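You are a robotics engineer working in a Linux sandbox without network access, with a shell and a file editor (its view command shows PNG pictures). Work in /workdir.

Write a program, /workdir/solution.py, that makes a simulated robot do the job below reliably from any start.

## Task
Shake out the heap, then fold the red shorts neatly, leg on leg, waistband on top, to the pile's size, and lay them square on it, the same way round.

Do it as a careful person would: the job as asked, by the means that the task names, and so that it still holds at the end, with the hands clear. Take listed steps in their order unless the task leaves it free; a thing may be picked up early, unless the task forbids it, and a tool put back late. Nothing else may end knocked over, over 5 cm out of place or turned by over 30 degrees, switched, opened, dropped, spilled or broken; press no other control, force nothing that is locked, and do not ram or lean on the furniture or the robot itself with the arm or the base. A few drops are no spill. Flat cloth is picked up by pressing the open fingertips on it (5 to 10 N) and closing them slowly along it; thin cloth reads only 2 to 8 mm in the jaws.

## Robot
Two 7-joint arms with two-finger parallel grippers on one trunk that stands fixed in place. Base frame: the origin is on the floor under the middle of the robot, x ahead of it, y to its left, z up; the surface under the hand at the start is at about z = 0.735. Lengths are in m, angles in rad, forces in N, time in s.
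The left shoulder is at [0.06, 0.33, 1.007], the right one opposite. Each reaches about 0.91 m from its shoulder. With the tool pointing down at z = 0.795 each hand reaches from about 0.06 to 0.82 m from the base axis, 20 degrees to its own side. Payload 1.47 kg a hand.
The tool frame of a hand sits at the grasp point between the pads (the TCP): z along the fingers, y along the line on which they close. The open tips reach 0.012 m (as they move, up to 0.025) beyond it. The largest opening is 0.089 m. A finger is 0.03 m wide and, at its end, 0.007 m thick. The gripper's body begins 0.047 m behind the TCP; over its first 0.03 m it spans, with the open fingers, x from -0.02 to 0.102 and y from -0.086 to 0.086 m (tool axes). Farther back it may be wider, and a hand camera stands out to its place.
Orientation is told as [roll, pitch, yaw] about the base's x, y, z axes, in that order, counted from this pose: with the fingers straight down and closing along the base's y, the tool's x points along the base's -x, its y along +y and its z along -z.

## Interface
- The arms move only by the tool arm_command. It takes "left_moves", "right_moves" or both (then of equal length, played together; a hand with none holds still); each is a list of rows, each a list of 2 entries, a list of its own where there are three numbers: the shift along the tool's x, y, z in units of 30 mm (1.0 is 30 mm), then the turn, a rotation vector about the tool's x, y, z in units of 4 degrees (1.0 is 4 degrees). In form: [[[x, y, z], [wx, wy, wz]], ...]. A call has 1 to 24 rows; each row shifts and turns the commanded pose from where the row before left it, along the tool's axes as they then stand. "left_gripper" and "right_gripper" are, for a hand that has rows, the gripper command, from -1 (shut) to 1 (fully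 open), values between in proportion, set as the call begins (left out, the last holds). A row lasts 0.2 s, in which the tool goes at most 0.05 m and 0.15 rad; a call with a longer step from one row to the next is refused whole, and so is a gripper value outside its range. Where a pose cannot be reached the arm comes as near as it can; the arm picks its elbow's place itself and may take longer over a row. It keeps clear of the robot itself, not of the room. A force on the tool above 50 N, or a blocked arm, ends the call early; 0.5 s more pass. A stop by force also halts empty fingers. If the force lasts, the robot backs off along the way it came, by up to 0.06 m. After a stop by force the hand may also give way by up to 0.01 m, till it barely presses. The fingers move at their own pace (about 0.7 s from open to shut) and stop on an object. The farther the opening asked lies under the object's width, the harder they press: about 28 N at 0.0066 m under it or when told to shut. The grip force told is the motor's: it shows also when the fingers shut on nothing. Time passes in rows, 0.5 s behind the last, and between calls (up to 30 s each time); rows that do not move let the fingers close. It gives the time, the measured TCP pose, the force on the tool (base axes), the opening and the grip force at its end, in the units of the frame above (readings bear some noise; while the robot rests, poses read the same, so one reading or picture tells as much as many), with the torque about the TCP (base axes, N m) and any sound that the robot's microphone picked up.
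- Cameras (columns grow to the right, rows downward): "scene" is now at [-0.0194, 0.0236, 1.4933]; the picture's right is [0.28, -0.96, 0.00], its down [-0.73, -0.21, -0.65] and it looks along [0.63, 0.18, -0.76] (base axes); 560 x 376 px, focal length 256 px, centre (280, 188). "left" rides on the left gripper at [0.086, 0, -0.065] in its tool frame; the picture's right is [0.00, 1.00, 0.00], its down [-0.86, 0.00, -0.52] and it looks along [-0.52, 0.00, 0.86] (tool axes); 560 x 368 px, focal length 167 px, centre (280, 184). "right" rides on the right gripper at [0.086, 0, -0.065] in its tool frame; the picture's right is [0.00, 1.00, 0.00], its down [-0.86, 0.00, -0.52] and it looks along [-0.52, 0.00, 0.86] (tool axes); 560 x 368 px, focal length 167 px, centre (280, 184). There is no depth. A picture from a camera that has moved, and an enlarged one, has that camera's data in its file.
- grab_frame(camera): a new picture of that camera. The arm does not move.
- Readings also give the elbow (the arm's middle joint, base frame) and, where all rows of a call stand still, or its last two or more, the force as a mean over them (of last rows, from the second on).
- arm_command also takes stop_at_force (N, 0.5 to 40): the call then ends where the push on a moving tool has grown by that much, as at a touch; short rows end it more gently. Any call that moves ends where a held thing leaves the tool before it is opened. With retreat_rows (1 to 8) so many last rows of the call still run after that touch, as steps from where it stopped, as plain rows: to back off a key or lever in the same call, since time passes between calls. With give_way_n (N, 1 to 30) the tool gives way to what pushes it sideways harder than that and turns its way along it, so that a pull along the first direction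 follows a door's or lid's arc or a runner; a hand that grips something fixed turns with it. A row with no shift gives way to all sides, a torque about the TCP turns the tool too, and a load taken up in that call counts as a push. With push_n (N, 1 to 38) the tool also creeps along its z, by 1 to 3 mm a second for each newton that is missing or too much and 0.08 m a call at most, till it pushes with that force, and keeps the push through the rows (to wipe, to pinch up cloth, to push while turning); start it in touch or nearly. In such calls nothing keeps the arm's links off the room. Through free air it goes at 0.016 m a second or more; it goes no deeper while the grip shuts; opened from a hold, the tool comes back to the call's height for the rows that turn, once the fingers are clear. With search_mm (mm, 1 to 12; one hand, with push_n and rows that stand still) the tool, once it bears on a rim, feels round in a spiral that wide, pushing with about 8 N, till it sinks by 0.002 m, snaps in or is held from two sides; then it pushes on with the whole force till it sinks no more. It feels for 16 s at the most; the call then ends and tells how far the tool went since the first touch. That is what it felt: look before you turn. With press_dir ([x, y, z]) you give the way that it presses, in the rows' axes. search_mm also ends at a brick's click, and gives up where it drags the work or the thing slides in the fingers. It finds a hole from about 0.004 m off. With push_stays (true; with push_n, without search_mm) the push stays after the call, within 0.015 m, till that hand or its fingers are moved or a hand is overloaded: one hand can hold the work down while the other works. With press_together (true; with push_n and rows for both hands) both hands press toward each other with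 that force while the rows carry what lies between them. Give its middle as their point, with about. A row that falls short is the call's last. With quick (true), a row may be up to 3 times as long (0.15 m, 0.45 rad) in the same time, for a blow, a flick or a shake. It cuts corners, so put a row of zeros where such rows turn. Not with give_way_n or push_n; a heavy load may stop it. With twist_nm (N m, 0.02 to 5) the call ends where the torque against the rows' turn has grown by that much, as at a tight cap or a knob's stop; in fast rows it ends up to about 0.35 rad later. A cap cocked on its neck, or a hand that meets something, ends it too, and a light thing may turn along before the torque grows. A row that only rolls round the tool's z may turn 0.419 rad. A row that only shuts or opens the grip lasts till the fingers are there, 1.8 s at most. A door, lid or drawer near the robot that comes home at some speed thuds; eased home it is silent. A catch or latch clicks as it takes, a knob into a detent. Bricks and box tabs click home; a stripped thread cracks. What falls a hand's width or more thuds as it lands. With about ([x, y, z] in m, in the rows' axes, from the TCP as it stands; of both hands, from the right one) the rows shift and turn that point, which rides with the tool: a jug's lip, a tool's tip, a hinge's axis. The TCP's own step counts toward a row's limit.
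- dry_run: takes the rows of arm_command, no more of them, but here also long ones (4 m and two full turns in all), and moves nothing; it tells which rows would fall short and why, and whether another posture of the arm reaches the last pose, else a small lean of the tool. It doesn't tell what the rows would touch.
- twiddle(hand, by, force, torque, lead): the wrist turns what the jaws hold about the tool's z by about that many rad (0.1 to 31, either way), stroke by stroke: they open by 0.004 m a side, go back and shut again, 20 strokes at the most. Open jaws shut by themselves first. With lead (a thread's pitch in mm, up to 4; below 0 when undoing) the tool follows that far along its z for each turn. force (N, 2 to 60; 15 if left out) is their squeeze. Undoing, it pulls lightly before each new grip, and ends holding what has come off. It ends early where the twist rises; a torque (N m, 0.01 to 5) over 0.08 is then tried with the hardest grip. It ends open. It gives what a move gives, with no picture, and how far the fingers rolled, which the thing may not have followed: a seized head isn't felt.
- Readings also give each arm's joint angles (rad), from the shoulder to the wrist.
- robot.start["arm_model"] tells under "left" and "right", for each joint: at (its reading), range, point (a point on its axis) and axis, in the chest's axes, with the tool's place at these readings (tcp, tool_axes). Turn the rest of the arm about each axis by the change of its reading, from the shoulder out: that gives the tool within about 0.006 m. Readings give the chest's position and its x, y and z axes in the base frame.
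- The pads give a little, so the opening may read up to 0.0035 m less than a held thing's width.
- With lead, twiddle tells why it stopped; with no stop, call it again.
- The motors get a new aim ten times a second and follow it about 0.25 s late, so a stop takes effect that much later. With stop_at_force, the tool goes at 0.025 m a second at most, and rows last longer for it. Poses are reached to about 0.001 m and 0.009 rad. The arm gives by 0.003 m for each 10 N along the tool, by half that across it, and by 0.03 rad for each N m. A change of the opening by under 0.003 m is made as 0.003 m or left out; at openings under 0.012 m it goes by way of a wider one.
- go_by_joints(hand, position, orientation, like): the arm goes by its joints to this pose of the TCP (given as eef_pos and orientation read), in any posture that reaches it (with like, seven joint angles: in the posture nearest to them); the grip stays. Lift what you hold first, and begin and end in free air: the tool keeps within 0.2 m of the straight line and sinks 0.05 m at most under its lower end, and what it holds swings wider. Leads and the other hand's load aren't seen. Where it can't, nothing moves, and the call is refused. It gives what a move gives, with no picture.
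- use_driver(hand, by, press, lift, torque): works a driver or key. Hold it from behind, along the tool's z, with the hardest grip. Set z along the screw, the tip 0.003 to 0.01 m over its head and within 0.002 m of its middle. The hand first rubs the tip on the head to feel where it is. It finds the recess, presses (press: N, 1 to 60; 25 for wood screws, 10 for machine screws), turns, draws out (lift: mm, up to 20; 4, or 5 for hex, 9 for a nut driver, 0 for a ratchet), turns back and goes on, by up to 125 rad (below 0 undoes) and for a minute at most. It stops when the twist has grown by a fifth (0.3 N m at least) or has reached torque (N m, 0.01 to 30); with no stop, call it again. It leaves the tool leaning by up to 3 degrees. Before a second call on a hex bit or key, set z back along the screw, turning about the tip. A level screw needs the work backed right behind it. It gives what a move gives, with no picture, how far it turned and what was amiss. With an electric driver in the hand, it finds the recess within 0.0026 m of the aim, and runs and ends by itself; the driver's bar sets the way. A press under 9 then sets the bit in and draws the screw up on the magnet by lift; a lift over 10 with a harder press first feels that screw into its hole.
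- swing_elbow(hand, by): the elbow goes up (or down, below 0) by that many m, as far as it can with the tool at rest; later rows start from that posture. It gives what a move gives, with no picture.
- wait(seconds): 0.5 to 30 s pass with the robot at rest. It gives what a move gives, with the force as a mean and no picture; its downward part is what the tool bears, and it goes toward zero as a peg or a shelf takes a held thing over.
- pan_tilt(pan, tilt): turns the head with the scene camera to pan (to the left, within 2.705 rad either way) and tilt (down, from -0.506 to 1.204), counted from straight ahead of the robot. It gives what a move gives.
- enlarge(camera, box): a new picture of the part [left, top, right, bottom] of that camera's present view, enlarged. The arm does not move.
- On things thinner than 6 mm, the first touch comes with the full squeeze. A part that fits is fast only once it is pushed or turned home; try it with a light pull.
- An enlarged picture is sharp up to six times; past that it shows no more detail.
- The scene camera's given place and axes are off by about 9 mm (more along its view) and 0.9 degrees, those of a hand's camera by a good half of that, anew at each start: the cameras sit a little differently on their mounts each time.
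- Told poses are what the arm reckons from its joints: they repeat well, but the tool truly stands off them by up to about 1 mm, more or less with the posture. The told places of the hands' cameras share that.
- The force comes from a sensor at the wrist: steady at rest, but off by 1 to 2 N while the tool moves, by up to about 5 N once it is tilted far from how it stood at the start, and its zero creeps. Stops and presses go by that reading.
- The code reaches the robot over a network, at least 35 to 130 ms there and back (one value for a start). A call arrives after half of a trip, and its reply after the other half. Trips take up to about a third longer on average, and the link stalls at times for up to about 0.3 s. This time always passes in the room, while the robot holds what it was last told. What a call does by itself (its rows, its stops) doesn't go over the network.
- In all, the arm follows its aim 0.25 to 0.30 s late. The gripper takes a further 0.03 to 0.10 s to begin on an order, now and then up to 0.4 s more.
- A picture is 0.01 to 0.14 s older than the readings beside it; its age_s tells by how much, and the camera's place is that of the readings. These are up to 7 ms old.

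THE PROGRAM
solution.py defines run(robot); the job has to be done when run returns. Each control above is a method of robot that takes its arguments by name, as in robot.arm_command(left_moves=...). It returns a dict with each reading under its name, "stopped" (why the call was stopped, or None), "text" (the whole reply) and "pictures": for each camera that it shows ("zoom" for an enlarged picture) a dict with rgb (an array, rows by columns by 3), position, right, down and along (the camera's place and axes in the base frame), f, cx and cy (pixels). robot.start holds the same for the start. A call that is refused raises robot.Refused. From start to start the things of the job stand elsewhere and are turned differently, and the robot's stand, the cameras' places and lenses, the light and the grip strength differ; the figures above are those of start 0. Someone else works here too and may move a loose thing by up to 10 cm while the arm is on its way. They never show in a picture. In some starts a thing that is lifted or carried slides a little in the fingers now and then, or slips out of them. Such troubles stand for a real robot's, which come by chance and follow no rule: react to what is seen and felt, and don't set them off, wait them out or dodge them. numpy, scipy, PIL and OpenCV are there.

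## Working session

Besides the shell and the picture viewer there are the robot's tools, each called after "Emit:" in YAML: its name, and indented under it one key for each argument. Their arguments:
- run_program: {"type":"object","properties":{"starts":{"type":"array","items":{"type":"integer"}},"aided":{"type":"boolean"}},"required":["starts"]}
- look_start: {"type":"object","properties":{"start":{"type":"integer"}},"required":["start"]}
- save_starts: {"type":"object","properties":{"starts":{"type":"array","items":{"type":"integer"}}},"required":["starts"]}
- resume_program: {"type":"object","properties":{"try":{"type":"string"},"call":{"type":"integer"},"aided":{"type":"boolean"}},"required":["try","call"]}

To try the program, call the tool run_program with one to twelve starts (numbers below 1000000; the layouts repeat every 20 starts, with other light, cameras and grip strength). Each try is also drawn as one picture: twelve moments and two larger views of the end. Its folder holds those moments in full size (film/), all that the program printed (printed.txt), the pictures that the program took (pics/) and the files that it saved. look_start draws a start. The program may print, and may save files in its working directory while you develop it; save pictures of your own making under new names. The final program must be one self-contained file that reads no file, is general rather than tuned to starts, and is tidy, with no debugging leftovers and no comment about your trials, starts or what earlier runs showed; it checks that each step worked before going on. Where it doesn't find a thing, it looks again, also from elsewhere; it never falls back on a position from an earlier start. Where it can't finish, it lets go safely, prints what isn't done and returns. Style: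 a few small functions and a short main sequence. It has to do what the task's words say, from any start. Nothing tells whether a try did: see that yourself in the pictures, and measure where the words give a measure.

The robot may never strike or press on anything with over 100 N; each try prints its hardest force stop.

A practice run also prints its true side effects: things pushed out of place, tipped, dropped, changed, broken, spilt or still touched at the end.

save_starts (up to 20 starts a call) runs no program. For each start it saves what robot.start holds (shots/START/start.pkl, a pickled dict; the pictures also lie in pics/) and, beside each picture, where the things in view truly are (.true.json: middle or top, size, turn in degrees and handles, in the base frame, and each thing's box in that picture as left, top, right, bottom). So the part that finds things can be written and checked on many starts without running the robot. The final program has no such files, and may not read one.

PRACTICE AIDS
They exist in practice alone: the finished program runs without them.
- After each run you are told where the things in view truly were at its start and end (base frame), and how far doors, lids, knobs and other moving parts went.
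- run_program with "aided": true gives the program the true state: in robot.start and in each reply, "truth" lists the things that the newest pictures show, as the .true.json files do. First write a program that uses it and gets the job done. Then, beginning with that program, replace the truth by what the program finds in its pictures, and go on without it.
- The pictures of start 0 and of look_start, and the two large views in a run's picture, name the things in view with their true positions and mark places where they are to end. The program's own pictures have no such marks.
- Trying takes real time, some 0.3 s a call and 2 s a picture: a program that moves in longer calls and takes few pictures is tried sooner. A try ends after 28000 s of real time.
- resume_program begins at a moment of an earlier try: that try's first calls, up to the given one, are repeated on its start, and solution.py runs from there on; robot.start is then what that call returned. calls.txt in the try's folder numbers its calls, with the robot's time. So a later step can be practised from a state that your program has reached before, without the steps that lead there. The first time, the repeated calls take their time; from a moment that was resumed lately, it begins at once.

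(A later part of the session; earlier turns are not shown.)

```bash
cd /workdir && cat -n core.py | sed -n 1,380p
```

```text
     1	"""Shake out the red shorts, fold them leg on leg and crosswise, and lay them on their pile."""
     2	import contextlib
     3	import itertools
     4	
     5	import cv2
     6	import numpy as np
     7	from scipy.optimize import least_squares
     8	from scipy.spatial.transform import Rotation
     9	
    10	HANDS = ("left", "right")
    11	SIDE = {"left": 1, "right": -1}
    12	SHOULDER = {hand: np.array([0.06, 0.33 * SIDE[hand], 1.007]) for hand in HANDS}
    13	UPRIGHT = [-0.6, -0.3, 0.0, 2.2, 0.0, 1.3, -0.7]  # joint angles with the elbow up and the arm untwisted
    14	WIDE, OPEN, NARROW, SHUT = 1.0, 0.3, -0.3, -1.0  # gripper commands
    15	TABLE, PILE_TOP = 0.735, 0.767
    16	PILE_WIDTH = 0.314
    17	FOLD = 0.243  # from the waistband's edge to the crosswise fold
    18	SLANT = 0.2  # how far the shorts are turned from lying crosswise, once they are leg on leg
    19	ATTEMPTS, PATIENCE = 10, 1200  # no new attempt is begun after so many, or after so many seconds
    20	
    21	
    22	class Setback(Exception):
    23	    """A step did not work out."""
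    24	
    25	
    26	def require(condition, otherwise):
    27	    if not condition:
    28	        raise Setback(otherwise)
    29	
    30	
    31	def heading(angle):
    32	    return np.array([np.cos(angle), np.sin(angle)])
    33	
    34	
    35	def bearing(vector):
    36	    return np.arctan2(vector[1], vector[0])
    37	
    38	
    39	def wrap(angle, middle=0.0):
    40	    return (angle - middle + np.pi) % (2 * np.pi) - np.pi + middle
    41	
    42	
    43	# Arms. A pose is [x, y, z, yaw, lean along x, lean along y]; at yaw 0 the hand's camera is on the far side.
    44	
    45	def attitude(pose):
    46	    return Rotation.from_rotvec([pose[5], -pose[4], 0]) * Rotation.from_euler("xz", [np.pi, pose[3]])
    47	
    48	
    49	def overreach(hand, poses, shortest, longest):
    50	    """How far the wrist would lie outside the shell round the shoulder that it can reach."""
    51	    tilt = np.linalg.norm(poses[:, 4:], axis=1, keepdims=True)
    52	    axis = np.hstack([poses[:, 4:] * np.sinc(tilt / np.pi), -np.cos(tilt)])
    53	    wrist = poses[:, :3] - 0.247 * axis - SHOULDER[hand]
    54	    along = (wrist * axis).sum(1)
    55	    span = np.hypot(along, np.linalg.norm(np.cross(wrist, axis), axis=1) - 0.076)
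    56	    return np.maximum(span - longest, shortest - span).clip(0)
    57	
    58	
    59	LEANS = np.array([[0, 0, 0, 0, a, b] for a in np.arange(-60, 61) for b in np.arange(-60, 61)]) * 0.03
    60	
    61	
    62	def within_reach(hand, pose):
    63	    """The pose, leaned by as little as brings it within reach."""
    64	    poses, shell = pose + LEANS, (0.21, 0.63) if pose[2] < TABLE + 0.16 else (0.28, 0.61)
    65	    return poses[np.argmin(np.linalg.norm(LEANS, axis=1) + 60 * overreach(hand, poses, *shell))]
    66	
    67	
    68	def eased(hand, pose):
    69	    """The pose, pointing no farther from the shoulder than leaves the wrist bent."""
    70	    out, height = pose[:2] - SHOULDER[hand][:2], pose[2] - TABLE
    71	    most = max(0.07 + 2.2 * height, 1.1 * np.linalg.norm(out) + 1.3 * height - 0.33)
    72	    excess = max(0, pose[4:] @ heading(bearing(out)) - most)
    73	    return pose - [0, 0, 0, 0, *(excess * heading(bearing(out)))]
    74	
    75	
    76	def pinch_pose(hand, z, spot, yaw, slack, lean=0.0):
    77	    """A pose with both fingertips level at spot, turned from yaw by at most slack."""
    78	    lean = eased(hand, np.array([*spot, z, yaw, *(lean * heading(yaw))]))[4:] @ heading(yaw)
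    79	    turn, tilt = (a.ravel() for a in np.meshgrid(np.linspace(-slack, slack, 21), np.arange(-0.45, 0.86, 0.05)))
    80	    poses = np.array([[*spot, z, yaw + a, *(b * heading(yaw + a))] for a, b in zip(turn, tilt)])
    81	    miss = overreach(hand, poses, 0.215, 0.628) + (abs(poses[:, 3] - bearing(spot - SHOULDER[hand][:2])) > 2.8)
    82	    best = np.argmin(abs(turn) + 0.8 * abs(tilt - lean) + 100 * miss)
    83	    require(miss[best] < 0.008, "the cloth lies out of reach")
    84	    return poses[best]
    85	
    86	
    87	class Arms:
    88	    def __init__(self, robot):
    89	        self.robot, self.now, self.holding = robot, robot.start, set()
    90	
    91	    def place(self, hand):
    92	        return np.array(self.now[hand + "_eef_pos"])
    93	
    94	    def axes(self, hand):
    95	        return Rotation.from_euler("xyz", self.now[hand + "_orientation"]) * Rotation.from_euler("y", np.pi)
    96	
    97	    def pose(self, hand):
    98	        place, finger = self.place(hand), self.axes(hand).apply([0, 0, 1])
    99	        lean = np.arccos(np.clip(-finger[2], -1, 1)) * heading(bearing(finger))
   100	        yaw = bearing((Rotation.from_rotvec([-lean[1], lean[0], 0]) * self.axes(hand)).apply([1, 0, 0]))
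   101	        wound = bearing(place - SHOULDER[hand]) + SIDE[hand] * self.now[hand + "_joint angles"][6]
   102	        return np.array([*place, wrap(yaw, wound), *lean])
   103	
   104	    def raised(self, hand, by):
   105	        return self.pose(hand) + [0, 0, by, 0, 0, 0]
   106	
   107	    def twist(self, hand):
   108	        """How far the upper arm is rolled away from carrying the elbow upright."""
   109	        return abs(self.now[hand + "_joint angles"][2])
   110	
   111	    def yaws(self):
   112	        return {hand: self.pose(hand)[3] for hand in HANDS}
   113	
   114	    def middle(self):
   115	        return (self.place("left") + self.place("right"))[:2] / 2
   116	
   117	    def width(self):
   118	        return np.linalg.norm(self.place("left") - self.place("right"))
   119	
   120	    def send(self, rows, grip=None, **options):
   121	        """One call with these rows for each hand; notes any cloth that has left the fingers."""
   122	        for hand in rows:
   123	            options[hand + "_moves"] = rows[hand]
   124	            if grip is not None:
   125	                options[hand + "_gripper"] = float(grip)
   126	        self.now = self.robot.arm_command(**options)
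   127	        lost = {hand for hand in self.holding if self.now[hand + "_opening"] < 0.001}
   128	        self.holding -= lost
   129	        require(not lost, "the cloth slipped from the fingers")
   130	
   131	    def stay(self, hands, rows=1, **options):
   132	        self.send({hand: [[[0, 0, 0], [0, 0, 0]]] * rows for hand in hands}, **options)
   133	
   134	    def trace(self, ways, step):
   135	        """Poses for each hand, one a row, along straight lines through the waypoints."""
   136	        hands = list(ways[0])
   137	        goal = np.array([self.pose(hand) for hand in hands])
   138	        path = [goal]
   139	        for way in ways:
   140	            start, goal = goal, np.array([way[hand] for hand in hands], float)
   141	            for coarse in between(start, goal, step, 0.12):
   142	                leaned = np.array([within_reach(hand, pose) for hand, pose in zip(hands, coarse)])
   143	                path += between(path[-1], leaned, 0.048, 0.145)
   144	        return {hand: [poses[i] for poses in path[1:]] for i, hand in enumerate(hands)}
   145	
   146	    def rows(self, hand, poses):
   147	        place, axes, rows = self.place(hand), self.axes(hand), []
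   148	        for pose in poses:
   149	            shift, turn = axes.inv().apply(pose[:3] - place), (axes.inv() * attitude(pose)).as_rotvec()
   150	            shift *= min(1, 0.0495 / max(np.linalg.norm(shift), 1e-9))
   151	            turn *= min(1, 0.149 / max(np.linalg.norm(turn), 1e-9))
   152	            rows.append([(shift / 0.03).tolist(), (turn / np.radians(4)).tolist()])
   153	            place, axes = place + axes.apply(shift), axes * Rotation.from_rotvec(turn)
   154	        return rows
   155	
   156	    def move(self, *ways, step=0.045, **options):
   157	        """Go through the waypoints, each {hand: pose}, and make sure of having arrived."""
   158	        path = self.trace(ways, step)
   159	        for first in range(0, len(next(iter(path.values()))), 24):
   160	            part = {hand: poses[first:first + 24] for hand, poses in path.items()}
   161	            self.send({hand: self.rows(hand, poses) for hand, poses in part.items()}, **options)
   162	            if "stop_at_force" in options and self.now["stopped"]:
   163	                return
   164	            require(all(np.linalg.norm(self.place(hand) - poses[-1][:3]) < 0.03 for hand, poses in part.items()),
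   165	                    "an arm did not get through")
   166	
   167	    def shake(self, by):
   168	        rows = {}
   169	        for hand in self.holding:
   170	            shift, rest = self.axes(hand).inv().apply(by) / 0.03, [0, 0, 0]
   171	            rows[hand] = [[shift.tolist(), rest], [rest, rest], [(-shift).tolist(), rest], [rest, rest]] * 2
   172	        self.send(rows, quick=True)
   173	
   174	    def gather(self, spots, opening, closing, floor=TABLE, hover=0.1, force=7):
   175	        """Press the open fingertips on the cloth and close them along it; spots: {hand: (place, yaw, slack)}."""
   176	        self.park([hand for hand in spots if self.twist(hand) > 1.4])
   177	        poses = {hand: pinch_pose(hand, floor + 0.024, *spot) for hand, spot in spots.items()}
   178	        above = {hand: pose + [0, 0, hover, 0, 0, 0] for hand, pose in poses.items()}
   179	        near = {hand: pose - [*attitude(pose).apply([0, 0, 0.011]), 0, 0, 0] for hand, pose in poses.items()}
   180	        self.move({hand: self.raised(hand, max(0, above[hand][2] - self.place(hand)[2])) for hand in poses},
   181	                  above, near, grip=opening)
   182	        for _ in range(3):
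   183	            self.stay(poses, 6, push_n=force)
   184	            if all(self.now[hand + "_wrist_force"][2] > force / 2 for hand in poses):
   185	                break
   186	        for grip in np.linspace(opening, closing, 1 + int(np.ceil((opening - closing) / 0.7)))[1:]:
   187	            self.stay(poses, grip=grip, push_n=force)
   188	
   189	    def pinch(self, spots, opening=OPEN, **options):
   190	        self.gather(spots, opening, SHUT, **options)
   191	        self.holding |= {hand for hand in spots if self.now[hand + "_opening"] > 0.001}
   192	        require(self.holding >= set(spots), "the fingers missed the cloth")
   193	
   194	    def let_go(self, hands, opening=OPEN):
   195	        self.holding -= set(hands)
   196	        self.stay(hands, grip=opening)
   197	
   198	    def park(self, hands=HANDS):
   199	        """Take empty hands up and out of the head camera's view, and untwist their arms."""
   200	        if hands:
   201	            self.move({hand: self.raised(hand, max(0, 0.9 - self.place(hand)[2])) for hand in hands},
   202	                      {hand: [0.4, 0.63 * SIDE[hand], 1.02, 0, 0, 0] for hand in hands}, grip=OPEN)
   203	        for hand in hands:
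   204	            if self.twist(hand) > 0.9:
   205	                with contextlib.suppress(self.robot.Refused):
   206	                    self.now = self.robot.go_by_joints(hand=hand, position=self.now[hand + "_eef_pos"],
   207	                                                       orientation=self.now[hand + "_orientation"], like=UPRIGHT)
   208	
   209	
   210	def between(start, goal, step, turn):
   211	    """Even steps from start to goal, for several poses at once."""
   212	    change = goal - start
   213	    turning = abs(change[:, 3]) + np.linalg.norm(change[:, 4:], axis=1)
   214	    count = int(np.ceil(max(np.linalg.norm(change[:, :3], axis=1).max() / step, turning.max() / turn) - 1e-6))
   215	    return [start + change * (k + 1) / max(count, 1) for k in range(max(count, 1))]
   216	
   217	
   218	# Pictures. Masks are maps of the table seen from straight above.
   219	
   220	CELL = 0.0025
   221	MAP_Y, MAP_X = np.meshgrid(0.9 - CELL * np.arange(720), 1.1 - CELL * np.arange(400))
   222	
   223	
   224	def project(camera, points):
   225	    ray = np.asarray(points, float) - camera["position"]
   226	    across = np.stack([ray @ camera["right"], ray @ camera["down"]], -1)
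   227	    return [camera["cx"], camera["cy"]] + camera["f"] * across / (ray @ camera["along"])[..., None]
   228	
   229	
   230	def corrected(camera, error):
   231	    turn = Rotation.from_rotvec(error[3:]).as_matrix()
   232	    return dict(camera, position=camera["position"] + error[:3],
   233	                **{axis: turn @ camera[axis] for axis in ("right", "down", "along")})
   234	
   235	
   236	def from_above(camera, z):
   237	    pixel = project(camera, np.dstack([MAP_X, MAP_Y, np.full_like(MAP_X, z)])).astype(np.float32) - 0.5
   238	    return cv2.remap(cv2.GaussianBlur(camera["rgb"], (0, 0), 0.7), pixel, None, cv2.INTER_LINEAR).astype(np.float32)
   239	
   240	
   241	def disc(radius):
   242	    return cv2.getStructuringElement(cv2.MORPH_ELLIPSE, (2 * round(radius / CELL) + 1,) * 2)
   243	
   244	
   245	def red(top):
   246	    mask = ((top[..., 1] < 0.58 * top[..., 0]) & (top[..., 2] < 0.7 * top[..., 0]) & (top[..., 0] > 25)).astype(np.uint8)
   247	    return cv2.morphologyEx(cv2.morphologyEx(mask, cv2.MORPH_CLOSE, disc(0.003)), cv2.MORPH_OPEN, disc(0.005))
   248	
   249	
   250	def area(mask):
   251	    return mask.sum() * CELL ** 2
   252	
   253	
   254	def patches(mask, least):
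   255	    """The connected parts of at least that area, largest first."""
   256	    _, labels, stats, _ = cv2.connectedComponentsWithStats(mask)
   257	    return [(labels == i).astype(np.uint8) for i in 1 + np.argsort(-stats[1:, 4]) if stats[i, 4] * CELL ** 2 >= least]
   258	
   259	
   260	def points(mask):
   261	    return np.column_stack([MAP_X[mask > 0], MAP_Y[mask > 0]])
   262	
   263	
   264	def filled(polygon):
   265	    cells = np.round(([0.9, 1.1] - np.asarray(polygon)[:, ::-1]) / CELL * 16).astype(np.int32)
   266	    return cv2.fillPoly(np.zeros(MAP_X.shape, np.uint8), [cells], 1, shift=4)
   267	
   268	
   269	def corner(mask, angle):
   270	    """The mask's farthest tip in that direction, and the direction from it into the cloth."""
   271	    cloth = points(mask)
   272	    out = cloth @ heading(angle)
   273	    tip = cloth[(out > out.max() - 0.004) & (np.linalg.norm(cloth - cloth[out.argmax()], axis=1) < 0.04)].mean(0)
   274	    return tip, bearing(cloth[np.linalg.norm(cloth - tip, axis=1) < 0.06].mean(0) - tip)
   275	
   276	
   277	def around(spot, radius):
   278	    return (np.hypot(MAP_X - spot[0], MAP_Y - spot[1]) < radius).astype(np.uint8)
   279	
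   280	
   281	def table_top(top):
   282	    """The mask of the table as far as it is bare or under red cloth."""
   283	    cloth = red(top) & (abs(MAP_Y) < 0.6)
   284	    ring = cv2.dilate(cloth, disc(0.06)) > cv2.dilate(cloth, disc(0.025))
   285	    smooth = cv2.GaussianBlur(top, (0, 0), 1.5) + 1
   286	    colour = np.dstack([smooth[..., 1:] / smooth[..., :1], np.log(smooth[..., 0])])
   287	    wood = (abs(colour - np.median(colour[ring], 0)) < [0.06, 0.11, 0.4]).all(-1).astype(np.uint8)
   288	    tops = patches(cv2.morphologyEx(wood, cv2.MORPH_OPEN, disc(0.015)), 0.1)
   289	    require(tops, "the table is not in view")
   290	    table = filled(cv2.convexHull(points(tops[0]).astype(np.float32))[:, 0])
   291	    return cv2.morphologyEx(tops[0] | cloth & table, cv2.MORPH_CLOSE, disc(0.035))
   292	
   293	
   294	def finger_end(pixels, direction, depth):
   295	    """How far the pixels reach in that direction, and where the middle of their end lies across it."""
   296	    along, across = pixels @ direction, pixels @ [-direction[1], direction[0]]
   297	    end = across[along > along.max() - depth]
   298	    return np.array([along.max(), (end.min() + end.max()) / 2])
   299	
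   300	
   301	def fingertip_misfit(picture, place, axes):
   302	    """A function of the camera's error: how far the shut fingertips are seen from where they are."""
   303	    at, scale = project(picture, place), picture["f"] / np.linalg.norm(place - picture["position"])
   304	    direction = heading(bearing(project(picture, place + axes.apply([0, 0, 0.01])) - at))
   305	    rgb = cv2.GaussianBlur(picture["rgb"], (0, 0), 1.2).astype(float)
   306	    dark = (rgb.max(-1) < 0.5 * np.percentile(rgb[..., 0], 70)) & (np.ptp(rgb, axis=-1) < 0.25 * rgb.max(-1) + 4)
   307	    dark = cv2.morphologyEx(dark.astype(np.uint8), cv2.MORPH_OPEN, np.ones((7, 7)))
   308	    count, labels, stats, middles = cv2.connectedComponentsWithStats(dark)
   309	    large = [i for i in range(1, count) if stats[i, 4] > (0.02 * scale) ** 2]
   310	    if not large:
   311	        return lambda error: np.zeros(2)
   312	    finger = min(large, key=lambda i: np.linalg.norm(middles[i] - at + 0.015 * scale * direction))
   313	    seen = finger_end(np.argwhere(labels == finger)[:, ::-1] + 0.5, direction, 0.018 * scale)
   314	    tips = place + axes.apply(list(itertools.product((-0.015, 0.015), (-0.007, 0.007), (0.012, 0.022))))
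   315	    return lambda error: (finger_end(project(corrected(picture, error), tips), direction, 0.018 * scale) - seen) / scale
   316	
   317	
   318	class Scene:
   319	    """What the head camera tells about the table, the pile and the shorts."""
   320	
   321	    def __init__(self, robot, arms, pan, tilt):
   322	        self.robot, self.error = robot, np.zeros(6)
   323	        self.pile_corner, self.pile_angle, self.shorts_on_pile = None, None, False
   324	        robot.pan_tilt(pan=pan, tilt=tilt)
   325	        self.camera = robot.grab_frame(camera="scene")["pictures"]["scene"]
   326	        self.calibrate(arms)
   327	        arms.park()
   328	        self.survey()
   329	
   330	    def zoom(self, low, high):
   331	        box = np.clip([*low, *high], 0, self.camera["rgb"].shape[1::-1] * 2).astype(int).tolist()
   332	        return corrected(self.robot.enlarge(camera="scene", box=box)["pictures"]["zoom"], self.error)
   333	
   334	    def calibrate(self, arms):
   335	        """Find how the camera sits on its mount by showing it the fingertips."""
   336	        misfits = []
   337	        for left, right in (([0.45, 0.42, 0.91], [0.42, -0.02, 0.93]), ([0.62, 0.2, 0.93], [0.6, -0.2, 0.91]),
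   338	                            ([0.42, 0.1, 0.93], [0.42, -0.42, 0.91])):
   339	            arms.move({"left": [*left, -1.1, 0.4, -0.8], "right": [*right, 1.1, 0.4, 0.8]}, grip=SHUT)
   340	            for hand in HANDS:
   341	                at = project(self.camera, arms.place(hand) + arms.axes(hand).apply([0, 0, 0.01]))
   342	                misfits.append(fingertip_misfit(self.zoom(at - [47, 31], at + [47, 31]), arms.place(hand), arms.axes(hand)))
   343	        self.error = least_squares(
   344	            lambda error: np.concatenate([error[:3] / 0.006, error[3:] / 0.01] + [f(error) / 0.0015 for f in misfits]),
   345	            np.zeros(6), loss="soft_l1").x
   346	
   347	    def survey(self):
   348	        """Find the table, the pile as the red thing farthest to the right on it, and where the room beside it ends."""
   349	        top = from_above(corrected(self.robot.grab_frame(camera="scene")["pictures"]["scene"], self.error), TABLE)
   350	        free = table_top(top)
   351	        outline = cv2.convexHull(points(free).astype(np.float32))[:, 0]
   352	        self.table, (self.near, self.right), self.left = filled(outline), outline.min(0), outline[:, 1].max()
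   353	        things = patches(red(top) & self.table, 0.01)
   354	        require(sum(map(area, things)) > 0.09, "the heap and the pile are not both in view")
   355	        pile = min(things, key=lambda thing: points(thing)[:, 1].mean())
   356	        self.pile = pile & (MAP_Y < points(pile)[:, 1].min() + 0.39)
   357	        self.pile_left = points(self.pile)[:, 1].max()
   358	        self.measure_pile()
   359	        taken = (free == 0) & (abs(MAP_X - self.near - 0.44) < 0.08) & (MAP_Y > self.pile_left + 0.35)
   360	        self.obstacle = MAP_Y[taken].min(initial=self.left)
   361	
   362	    @property
   363	    def lane(self):
   364	        """The middle of the free room to the left of the pile."""
   365	        return (self.pile_left + self.obstacle) / 2
   366	
   367	    def view(self, low, high):
   368	        pixels = project(self.camera, [[x, y, TABLE] for x in (low[0], high[0]) for y in (low[1], high[1])])
   369	        return self.zoom(pixels.min(0), pixels.max(0))
   370	
   371	    def view_pile(self):
   372	        return self.view(points(self.pile).min(0) - 0.11, points(self.pile).max(0) + 0.11)
   373	
   374	    def measure_pile(self):
   375	        """Note the pile's near left corner and the direction to its waistband, if it is seen whole and by itself."""
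   376	        picture = self.view_pile()
   377	        outline = red(from_above(picture, TABLE + 0.005))
   378	        for part in patches(outline & red(from_above(picture, PILE_TOP)), 0.05):
   379	            footprint = points(part)
   380	            _, sides, turn = cv2.minAreaRect(footprint.astype(np.float32))
```

```bash
cd /workdir && cat -n core.py | sed -n 380,760p
```

```text
   380	            _, sides, turn = cv2.minAreaRect(footprint.astype(np.float32))
   381	            if (part & self.pile).any() and 0.24 < min(sides) < 0.285 and 0.285 < max(sides) < 0.325:
   382	                self.pile, self.pile_left = outline & cv2.dilate(part, disc(0.045)), footprint[:, 1].max()
   383	                self.pile_angle = np.radians((turn + 45) % 90 - 45 + 2.3)
   384	                ahead, left = heading(self.pile_angle), heading(self.pile_angle + np.pi / 2)
   385	                self.pile_corner = (footprint @ ahead).min() * ahead + (footprint @ left).max() * left
   386	
   387	    def on_pile(self, ahead, right):
   388	        """The place that far ahead and to the right of the pile's near left corner."""
   389	        require(self.pile_corner is not None, "the pile cannot be made out")
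   390	        return self.pile_corner + ahead * heading(self.pile_angle) + right * heading(self.pile_angle - np.pi / 2)
   391	
   392	    def cloth(self, heights, least):
   393	        """The masks of what is red when taken to lie at each of these heights: left of the pile, or else anywhere."""
   394	        for right in (self.pile_left - 0.1, self.right):
   395	            picture = self.view([self.near - 0.02, right], [self.near + 0.62, self.left])
   396	            mask = self.table & ~cv2.dilate(self.pile, disc(0.01))
   397	            for height in heights:
   398	                mask &= red(from_above(picture, TABLE + height))
   399	            found = patches(mask, least)
   400	            if found:
   401	                return found
   402	        return []
   403	
   404	    def shorts(self, heights=(0.005,)):
   405	        found = self.cloth(heights, 0.005)
   406	        require(found, "the shorts are not in view")
   407	        return found[0]
   408	
   409	
   410	# The job.
   411	
   412	def grasp_heap(arms, scene):
   413	    """Take the shorts in the left hand, from the table or from the pile."""
   414	    heaps = [] if scene.shorts_on_pile else scene.cloth((0.005, 0.04), 0.015)
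   415	    if not heaps:
   416	        scene.shorts_on_pile = False
   417	        arms.pinch({"left": (scene.on_pile(0.08, 0.08), scene.pile_angle - 0.6, 0.6)}, floor=PILE_TOP + 0.012)
   418	        return
   419	    depth = cv2.distanceTransform(heaps[0], cv2.DIST_L2, 5)
   420	    spot = points(depth > 0.9 * depth.max())
   421	    spot = spot[np.argmin(np.linalg.norm(spot - spot.mean(0), axis=1))]
   422	    pose = pinch_pose("left", TABLE + 0.075, spot, bearing(spot - SHOULDER["left"][:2]), 0.5)
   423	    arms.move({"left": pose + [0, 0, 0.13, 0, 0, 0]}, {"left": pose}, grip=0.4)
   424	    arms.stay(["left"], grip=SHUT)
   425	    if arms.now["left_opening"] > 0.001:
   426	        arms.holding.add("left")
   427	    else:
   428	        arms.pinch({"left": (spot, pose[3], 0.5)})
   429	
   430	
   431	def drag_out(arms, scene):
   432	    """Let the shorts hang from the left hand, shake them and draw them out along the table; gives their far tip."""
   433	    x, end = max(scene.near + 0.19, 0.42), min(scene.left - 0.05, scene.pile_left + 0.72)
   434	    arms.move({"left": arms.raised("left", 0.15)}, {"left": [x, end - 0.64, 1.4, 0, 0.5, -0.6]})
   435	    arms.shake([0, 0, -0.07])
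   436	    arms.move({"left": [x, end - 0.61, 1.36, 0, 0.4, -0.6]}, {"left": [x, end, TABLE + 0.05, 0, 0, -0.3]})
   437	    scene.measure_pile()
   438	    return corner(scene.shorts(), -np.pi / 2)
   439	
   440	
   441	def pair(middle, z, width, yaws, across=np.pi / 2, lean=0.0, inward=0.0):
   442	    """Both hands a width apart, the left one in the direction across.
   443	
   444	    The fingers point ahead by lean and toward each other by inward."""
   445	    poses = {}
   446	    for hand, inward in zip(HANDS, np.broadcast_to(inward, 2)):
   447	        out = SIDE[hand] * heading(across)
   448	        tilt = lean * heading(across - np.pi / 2) - inward * out
   449	        poses[hand] = eased(hand, np.array([*(middle + width / 2 * out), z, yaws[hand], *tilt]))
   450	    return poses
   451	
   452	
   453	def shake_taut(arms, force):
   454	    """Draw the held edge taut and shake the shorts; gives the hands' distance."""
   455	    arms.move({hand: arms.pose(hand) + [0, 0.16 * SIDE[hand], 0, 0, 0, 0] for hand in HANDS}, stop_at_force=force)
   456	    require(arms.now["stopped"], "the cloth does not come taut")
   457	    width = arms.width()
   458	    arms.shake([0, 0, -0.07])
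   459	    return width
   460	
   461	
   462	def spread(arms, scene):
   463	    """Shake the shorts between both hands and lay them out toward the robot, unless they hang by a side seam."""
   464	    yaws, by_waist = arms.yaws(), arms.width() < 0.4
   465	    arms.move({hand: arms.raised(hand, 0.1) for hand in HANDS},
   466	              pair([scene.near + 0.29, scene.lane], TABLE + 0.53, max(arms.width() - 0.015, 0.16), yaws, lean=0.9, inward=0.5))
   467	    width = shake_taut(arms, 5 if by_waist else 4)
   468	    if 0.42 < width < 0.545:
   469	        return False
   470	    y, z = max(scene.pile_left + 0.21, min(scene.lane - 0.02, 0.21)), TABLE + 0.04
   471	    if width > 0.42:
   472	        width, y, z = max(0.55, width - 0.12), scene.lane, TABLE + 0.055
   473	    arms.move(pair([min(scene.near + 0.52, 0.79), min(y, scene.lane - 0.02)], TABLE + 0.48, width, yaws, lean=1.0, inward=0.5),
   474	              pair([max(scene.near + 0.05, 0.275), y], z, width, yaws, inward=0.5))
   475	    return True
   476	
   477	
   478	def draw_near(arms, scene, cloth):
   479	    """Draw the shorts toward the robot until their far end is within reach; gives their mask."""
   480	    by = min(points(cloth)[:, 0].max() - 0.72, arms.middle()[0] - 0.28)
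   481	    if by < 0.02:
   482	        return cloth
   483	    arms.move({hand: eased(hand, arms.pose(hand) - [by, 0, 0, 0, 0, 0]) for hand in HANDS})
   484	    return scene.shorts()
   485	
   486	
   487	def centre_seam(arms, cloth):
   488	    """Both ends of the centre seam, if the shorts lie open with their waistband between the hands."""
   489	    middle = arms.middle()
   490	    band, gap = points(cloth & around(middle, 0.07)), points(around(middle + [0.31, 0], 0.09) > cloth)
   491	    if arms.width() > 0.42 or area(cloth) < 0.135 or min(len(band), len(gap)) < 100:
   492	        return None
   493	    waist = np.array([np.percentile(band[:, 0], 1), arms.place("right")[1] + 0.172])
   494	    crotch = gap[gap[:, 0] < gap[:, 0].min() + 0.008].mean(0)
   495	    return (waist, crotch) if abs(crotch - waist - [0.245, 0]).max() < 0.04 else None
   496	
   497	
   498	def pinch_far_corners(arms, cloth):
   499	    """Change over to the two far corners, if there are two."""
   500	    tips = {hand: corner(cloth, 0.6 * SIDE[hand])[0] for hand in HANDS}
   501	    edge = tips["left"] - tips["right"]
   502	    if min(tip[0] for tip in tips.values()) < arms.middle()[0] + 0.24 or np.linalg.norm(edge) < 0.3:
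   503	        return False
   504	    arms.let_go(HANDS)
   505	    across = bearing(edge)
   506	    arms.pinch({hand: (tips[hand] + 0.018 * heading(across + np.pi / 2) - SIDE[hand] * 0.014 * heading(across),
   507	                       across - np.pi * (hand == "left"), 1.2) for hand in HANDS})
   508	    return True
   509	
   510	
   511	def pinch_tip(arms, hand, tip, inward):
   512	    if hand in arms.holding:
   513	        arms.let_go([hand])
   514	    arms.pinch({hand: (tip + 0.018 * heading(inward), wrap(2 * inward + np.pi) / 2, 1.57)})
   515	
   516	
   517	def shake_out(arms, scene):
   518	    """Regrasp trailing tips until the shorts lie open, held by the waistband; gives their mask and centre seam."""
   519	    if not arms.holding:
   520	        grasp_heap(arms, scene)
   521	    swapped = None
   522	    for lay in range(16):
   523	        if "right" not in arms.holding:
   524	            tip, inward = drag_out(arms, scene)
   525	            long = np.linalg.norm(tip - arms.place("left")[:2]) > 0.56
   526	            pinch_tip(arms, "right" if lay and long else "left", tip, inward)
   527	            continue
   528	        if spread(arms, scene):
   529	            cloth = scene.shorts()
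   530	            seam = centre_seam(arms, cloth)
   531	            if seam:
   532	                return cloth, *seam
   533	            cloth = draw_near(arms, scene, cloth)
   534	            if pinch_far_corners(arms, cloth):
   535	                continue
   536	            tip, inward = corner(cloth, 0)
   537	            if tip[0] < arms.middle()[0] + 0.33 or arms.width() < 0.5:
   538	                pinch_tip(arms, "left", tip, inward)
   539	            elif swapped != lay - 1:
   540	                pinch_tip(arms, min(HANDS, key=lambda hand: abs(arms.place(hand)[1] - tip[1])), tip, inward)
   541	                swapped = lay
   542	                continue
   543	        arms.let_go(["right"])
   544	        arms.park(["right"])
   545	    raise Setback("the shorts stay tangled")
   546	
   547	
   548	def leg_gap(cloth, crotch, seam):
   549	    """The middle and the width of the gap between the legs, from the crotch to a little short of the hems."""
   550	    ahead, left = heading(seam), heading(seam + np.pi / 2)
   551	    along, across = (points(cloth) - crotch) @ ahead, (points(cloth) - crotch) @ left
   552	    middle, stations = 0.0, []
   553	    for station in np.arange(0.01, 0.22, 0.005):
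   554	        row = np.sort(across[(abs(along - station) < 0.003) & (abs(across - middle) < 0.085)])
   555	        if len(row) < 2 or row[0] > middle - 0.02 or row[-1] < middle + 0.02:
   556	            break
   557	        widths, middles = np.diff(row), (row[1:] + row[:-1]) / 2
   558	        best = np.argmax(widths * (abs(middles - middle) < 0.02 + widths / 2))
   559	        middle = middles[best] if widths[best] > 0.01 else middle
   560	        stations.append((crotch + station * ahead + middle * left, widths[best]))
   561	    require(len(stations) > 20, "the legs do not lie side by side")
   562	    return stations[:-6]
   563	
   564	
   565	def pinch_inner_hems(arms, scene, cloth, crotch, seam):
   566	    """Draw the legs together with the left hand, step by step, until it can pinch both hems at once."""
   567	    arms.let_go(["left"])
   568	    for _ in range(4):
   569	        gap = leg_gap(cloth, crotch, seam)
   570	        if gap[-1][1] < 0.05:
   571	            arms.pinch({"left": (gap[-1][0], seam, 0.15)}, min(WIDE, OPEN + gap[-1][1] / 0.045))
   572	            return
   573	        spot, width = ([gap[0]] + [station for station in gap if station[1] < 0.064])[-1]
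   574	        closing = WIDE - min(width, 0.064) / 0.045
   575	        arms.gather({"left": (spot, seam, 0.15)}, WIDE, closing)
   576	        arms.move({"left": arms.raised("left", 0.015)})
   577	        arms.move({"left": arms.raised("left", 0.04)}, {"left": arms.raised("left", 0.15) + [*(gap[-1][0] - spot), 0, 0, 0, 0]},
   578	                  grip=min(WIDE, closing + 0.2))
   579	        cloth = scene.shorts()
   580	    raise Setback("the legs do not come together")
   581	
   582	
   583	def pinch_in_line(arms, spot, yaw, lean, **options):
   584	    """With the left hand holding the far end of a fold, pinch its near end with the right one."""
   585	    arms.move({"left": arms.raised("left", 0.012) + [0, 0.01, 0, 0, 0, -0.65], "right": arms.raised("right", 0.04)})
   586	    arms.pinch({"right": (spot, yaw, 0.3, lean)}, hover=0.045, **options)
   587	
   588	
   589	def lift_and_turn(arms, middle, z, across, **stance):
   590	    """Lift the shorts by both hands and carry them, without slack, until the hands stand in the direction across."""
   591	    start, width = bearing(arms.place("left") - arms.place("right")), arms.width() - 0.004
   592	    first = {"left": arms.raised("left", 0.02), "right": eased("right", arms.raised("right", 0.03) + [0, -0.01, 0, 0, 0, 0.4])}
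   593	    ways = [first]
   594	    for share in (0.25, 0.5, 0.75, 1):
   595	        turn = share * (across - start)
   596	        way = pair(arms.middle() + share * (middle - arms.middle()), z - (z - TABLE) * (1 - share) ** 2.5, width,
   597	                   {hand: first[hand][3] + turn for hand in HANDS}, start + turn, **stance)
   598	        ways.append({hand: np.array([*way[hand][:4], *(first[hand] + share ** 2 * (way[hand] - first[hand]))[4:]]) for hand in HANDS})
   599	    arms.move(*ways, step=0.04)
   600	
   601	
   602	def release(arms, onward):
   603	    """Open the fingers a little and stroke the held fold down."""
   604	    arms.let_go(HANDS, NARROW)
   605	    arms.move({hand: arms.pose(hand) + [*(0.035 * heading(onward)), 0.008, 0, 0, 0] for hand in HANDS},
   606	              {hand: arms.pose(hand) + [*(0.05 * heading(onward)), 0.05, 0, 0, 0] for hand in HANDS})
   607	    arms.park()
   608	
   609	
   610	def fold_leg_on_leg(arms, scene, cloth, waist, crotch):
   611	    """Lift the shorts along their middle, so that the halves fall together, and lay them down, waistband to the right."""
   612	    seam = bearing(crotch - waist)
   613	    pinch_inner_hems(arms, scene, cloth, crotch, seam)
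   614	    arms.let_go(["right"])
   615	    band = points(scene.shorts() & around(waist, 0.06)) - waist
   616	    band = band[abs(band @ heading(seam + np.pi / 2)) < 0.03] @ heading(seam)
   617	    require(len(band) > 50, "the waistband is not in view")
   618	    pinch_in_line(arms, waist + (np.percentile(band, 1) + 0.06) * heading(seam), seam, 0.05, opening=WIDE, force=10)
   619	    across = np.pi / 2 + SLANT
   620	    end = np.array([min(0.66, scene.near + 0.39), scene.pile_left + 0.115 + arms.width() / 2])
   621	    lift_and_turn(arms, end - 0.24 * heading(SLANT), TABLE + 0.39, across, inward=0.15)
   622	    width, yaws = shake_taut(arms, 4), arms.yaws()
   623	    arms.move(pair(end - min(0.4, end[0] - 0.25) * heading(SLANT), TABLE + 0.32, width, yaws, across, -0.5, 0.15),
   624	              pair(end, TABLE + 0.036, width, yaws, across, inward=0.1))
   625	    release(arms, SLANT)
   626	
   627	
   628	def folded_piece(scene):
   629	    """The points of the shorts lying leg on leg, and the direction to their waistband square to the next fold.
   630	
   631	    That fold is skewed, so that the folded shorts come out as wide as the pile."""
   632	    cloth = points(scene.shorts((0.003, 0.015)))
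   633	    along, across = cloth @ heading(SLANT - np.pi / 2), cloth @ heading(SLANT)
   634	    require(0.44 < np.ptp(along) < 0.52, "the shorts do not lie at full length")
   635	    widths = [np.ptp(across[abs(along.max() - station - along) < 0.004]) for station in (0.04, 0.11, 0.24, 0.4)]
   636	    require(np.allclose(widths, [0.188, 0.218, 0.257, 0.26], atol=0.028), "the shorts do not lie leg on leg")
   637	    stations = np.arange(along.min() + 0.04, along.max() - 0.03, 0.01)
   638	    edge = [across[abs(along - station) < 0.004].max() for station in stations]
   639	    angles = SLANT - np.pi / 2 + np.arctan(np.polyfit(stations, edge, 1)[0]) - np.arange(0.08, 0.25, 0.02)
   640	    return cloth, min(angles, key=lambda angle: abs(np.ptp(cloth @ heading(angle + np.pi / 2)) - PILE_WIDTH - 0.009))
   641	
   642	
   643	def pinch_crosswise(arms, cloth, angle):
   644	    """Pinch both ends of the crosswise fold; gives how far to the left of the hands' middle the shorts' middle lies."""
   645	    ahead, left = heading(angle), heading(angle + np.pi / 2)
   646	    fold = np.percentile(cloth @ ahead, 99) - FOLD
   647	    edge = cloth[abs(cloth @ ahead - fold) < 0.01] @ left
   648	    options = dict(opening=0.4, floor=TABLE + 0.006, force=10)
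   649	    arms.pinch({"left": (fold * ahead + (edge.max() - 0.022) * left, angle - np.pi / 2, 0.5, 0.2)}, **options)
   650	    pinch_in_line(arms, fold * ahead + (edge.min() + 0.027) * left, angle + np.pi / 2, 0.15, **options)
   651	    return (np.max(cloth @ left) + np.min(cloth @ left)) / 2 - arms.middle() @ left
   652	
   653	
   654	def far_stance(goal, width, angle):
   655	    """The hands' middle over the pile's far side, and their turn: where the left one falls short, the right one leads."""
   656	    left = goal + width / 2 * heading(angle + np.pi / 2)
   657	    steps = np.arange(0, 0.27, 0.005)
   658	    reach = steps[np.linalg.norm(left + np.outer(steps, heading(angle)) - SHOULDER["left"][:2], axis=1) < 0.897].max(initial=0)
   659	    turn = np.clip(7.5 * (0.258 - reach), 0, 0.62)
   660	    return left + reach * heading(angle) - width / 2 * heading(angle + turn + np.pi / 2), turn
   661	
   662	
   663	def fold_onto_pile(arms, scene):
   664	    """Pick the shorts up along the crosswise fold, set their ends on the pile's far side and draw the fold near."""
   665	    cloth, angle = folded_piece(scene)
   666	    scene.measure_pile()
   667	    offset = pinch_crosswise(arms, cloth, angle)
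   668	    goal, width = scene.on_pile(0.014, PILE_WIDTH / 2 + offset), arms.width() + 0.002
   669	    far, turn = far_stance(goal, width, scene.pile_angle)
   670	    across, inward = scene.pile_angle + np.pi / 2, (0.4, 0.05)
   671	    lift_and_turn(arms, (arms.middle() + far) / 2, PILE_TOP + 0.32, across + turn, lean=0.4, inward=0.3)
   672	    turned = arms.yaws()
   673	    square = {hand: yaw - turn for hand, yaw in turned.items()}
   674	    arms.shake([0, 0, -0.04])
   675	    arms.move(pair(far, PILE_TOP + 0.295, width, turned, across + turn, 0.7, inward))
   676	    arms.stay(HANDS, 3)
   677	    arms.move(pair(far, PILE_TOP + 0.265 - 0.05 * turn, width, turned, across + turn, 0.7, inward),
   678	              pair(goal + 0.03 * heading(scene.pile_angle), PILE_TOP + 0.07, width, square, across, 0.45, inward),
   679	              pair(goal, PILE_TOP + 0.042, width, square, across, 0.45, inward), step=0.03)
   680	    scene.shorts_on_pile = True
   681	    release(arms, scene.pile_angle + np.pi)
   682	
   683	
   684	def check_pile(scene):
   685	    """Make sure that the shorts reach the pile's far edge, overhang it nowhere and lie smooth."""
   686	    picture = scene.view_pile()
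   687	    top = from_above(picture, PILE_TOP + 0.013)
   688	    found = patches(red(top) & red(from_above(picture, TABLE + 0.005)), 0.03)
   689	    require(found, "the pile is not in view")
   690	    outline = points(found[0]) - scene.pile_corner
   691	    near, far = np.percentile(outline @ heading(scene.pile_angle), [0.1, 99.9])
   692	    left, right = np.percentile(outline @ heading(scene.pile_angle - np.pi / 2), [0.1, 99.9])
   693	    require(min(near, left) > -0.013 and right < 0.336 and 0.255 < far < 0.287, "the shorts do not lie square on the pile")
   694	    shade = np.log(top[..., 0] + 5)
   695	    creases = cv2.GaussianBlur(shade, (0, 0), 1.2) - cv2.GaussianBlur(shade, (0, 0), 5)
   696	    middle = filled([scene.on_pile(*place) for place in ((0.05, 0.065), (0.19, 0.065), (0.19, 0.17), (0.05, 0.23))])
   697	    require(creases[middle > 0].std() < 0.019, "the shorts do not lie smooth on the pile")
   698	
   699	
   700	def put_down(arms, scene, hands):
   701	    """Set down on the free part of the table what these hands alone hold, and park every empty hand."""
   702	    arms.let_go([hand for hand in HANDS if hand not in arms.holding or hand == "right" and len(arms.holding) == 2])
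   703	    arms.park([hand for hand in HANDS if hand not in arms.holding])
   704	    for hand in arms.holding & set(hands):
   705	        spot = [scene.near + 0.25, scene.pile_left + 0.22]
   706	        arms.move({hand: arms.raised(hand, max(0, 1.0 - arms.place(hand)[2]))}, {hand: [*spot, 1.35, 0, 0, 0]},
   707	                  {hand: [*spot, TABLE + 0.1, 0, 0, 0]})
   708	        arms.let_go([hand])
   709	        arms.park([hand])
   710	
   711	
   712	def look_round(robot, arms):
   713	    for pan, tilt in ((0.1, 0.9), (-0.1, 0.85), (0.3, 0.85)):
   714	        with contextlib.suppress(Setback, robot.Refused):
   715	            return Scene(robot, arms, pan, tilt)
   716	    return None
   717	
   718	
   719	def run(robot):
   720	    arms = Arms(robot)
   721	    scene = look_round(robot, arms)
   722	    if scene is None:
   723	        print("Nothing is done: the heap and the pile cannot be found.")
   724	        return
   725	    for attempt in range(ATTEMPTS):
   726	        try:
   727	            if attempt:
   728	                put_down(arms, scene, ["right"])
   729	            fold_leg_on_leg(arms, scene, *shake_out(arms, scene))
   730	            fold_onto_pile(arms, scene)
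   731	            check_pile(scene)
   732	            return
   733	        except (Setback, robot.Refused) as setback:
   734	            print("Setback:", setback)
   735	        if arms.now["t"] > PATIENCE:
   736	            break
   737	    with contextlib.suppress(Setback, robot.Refused):
   738	        put_down(arms, scene, HANDS)
   739	    arms.let_go(HANDS)
   740	    print("Not done: the shorts do not lie neatly folded on their pile.")
```

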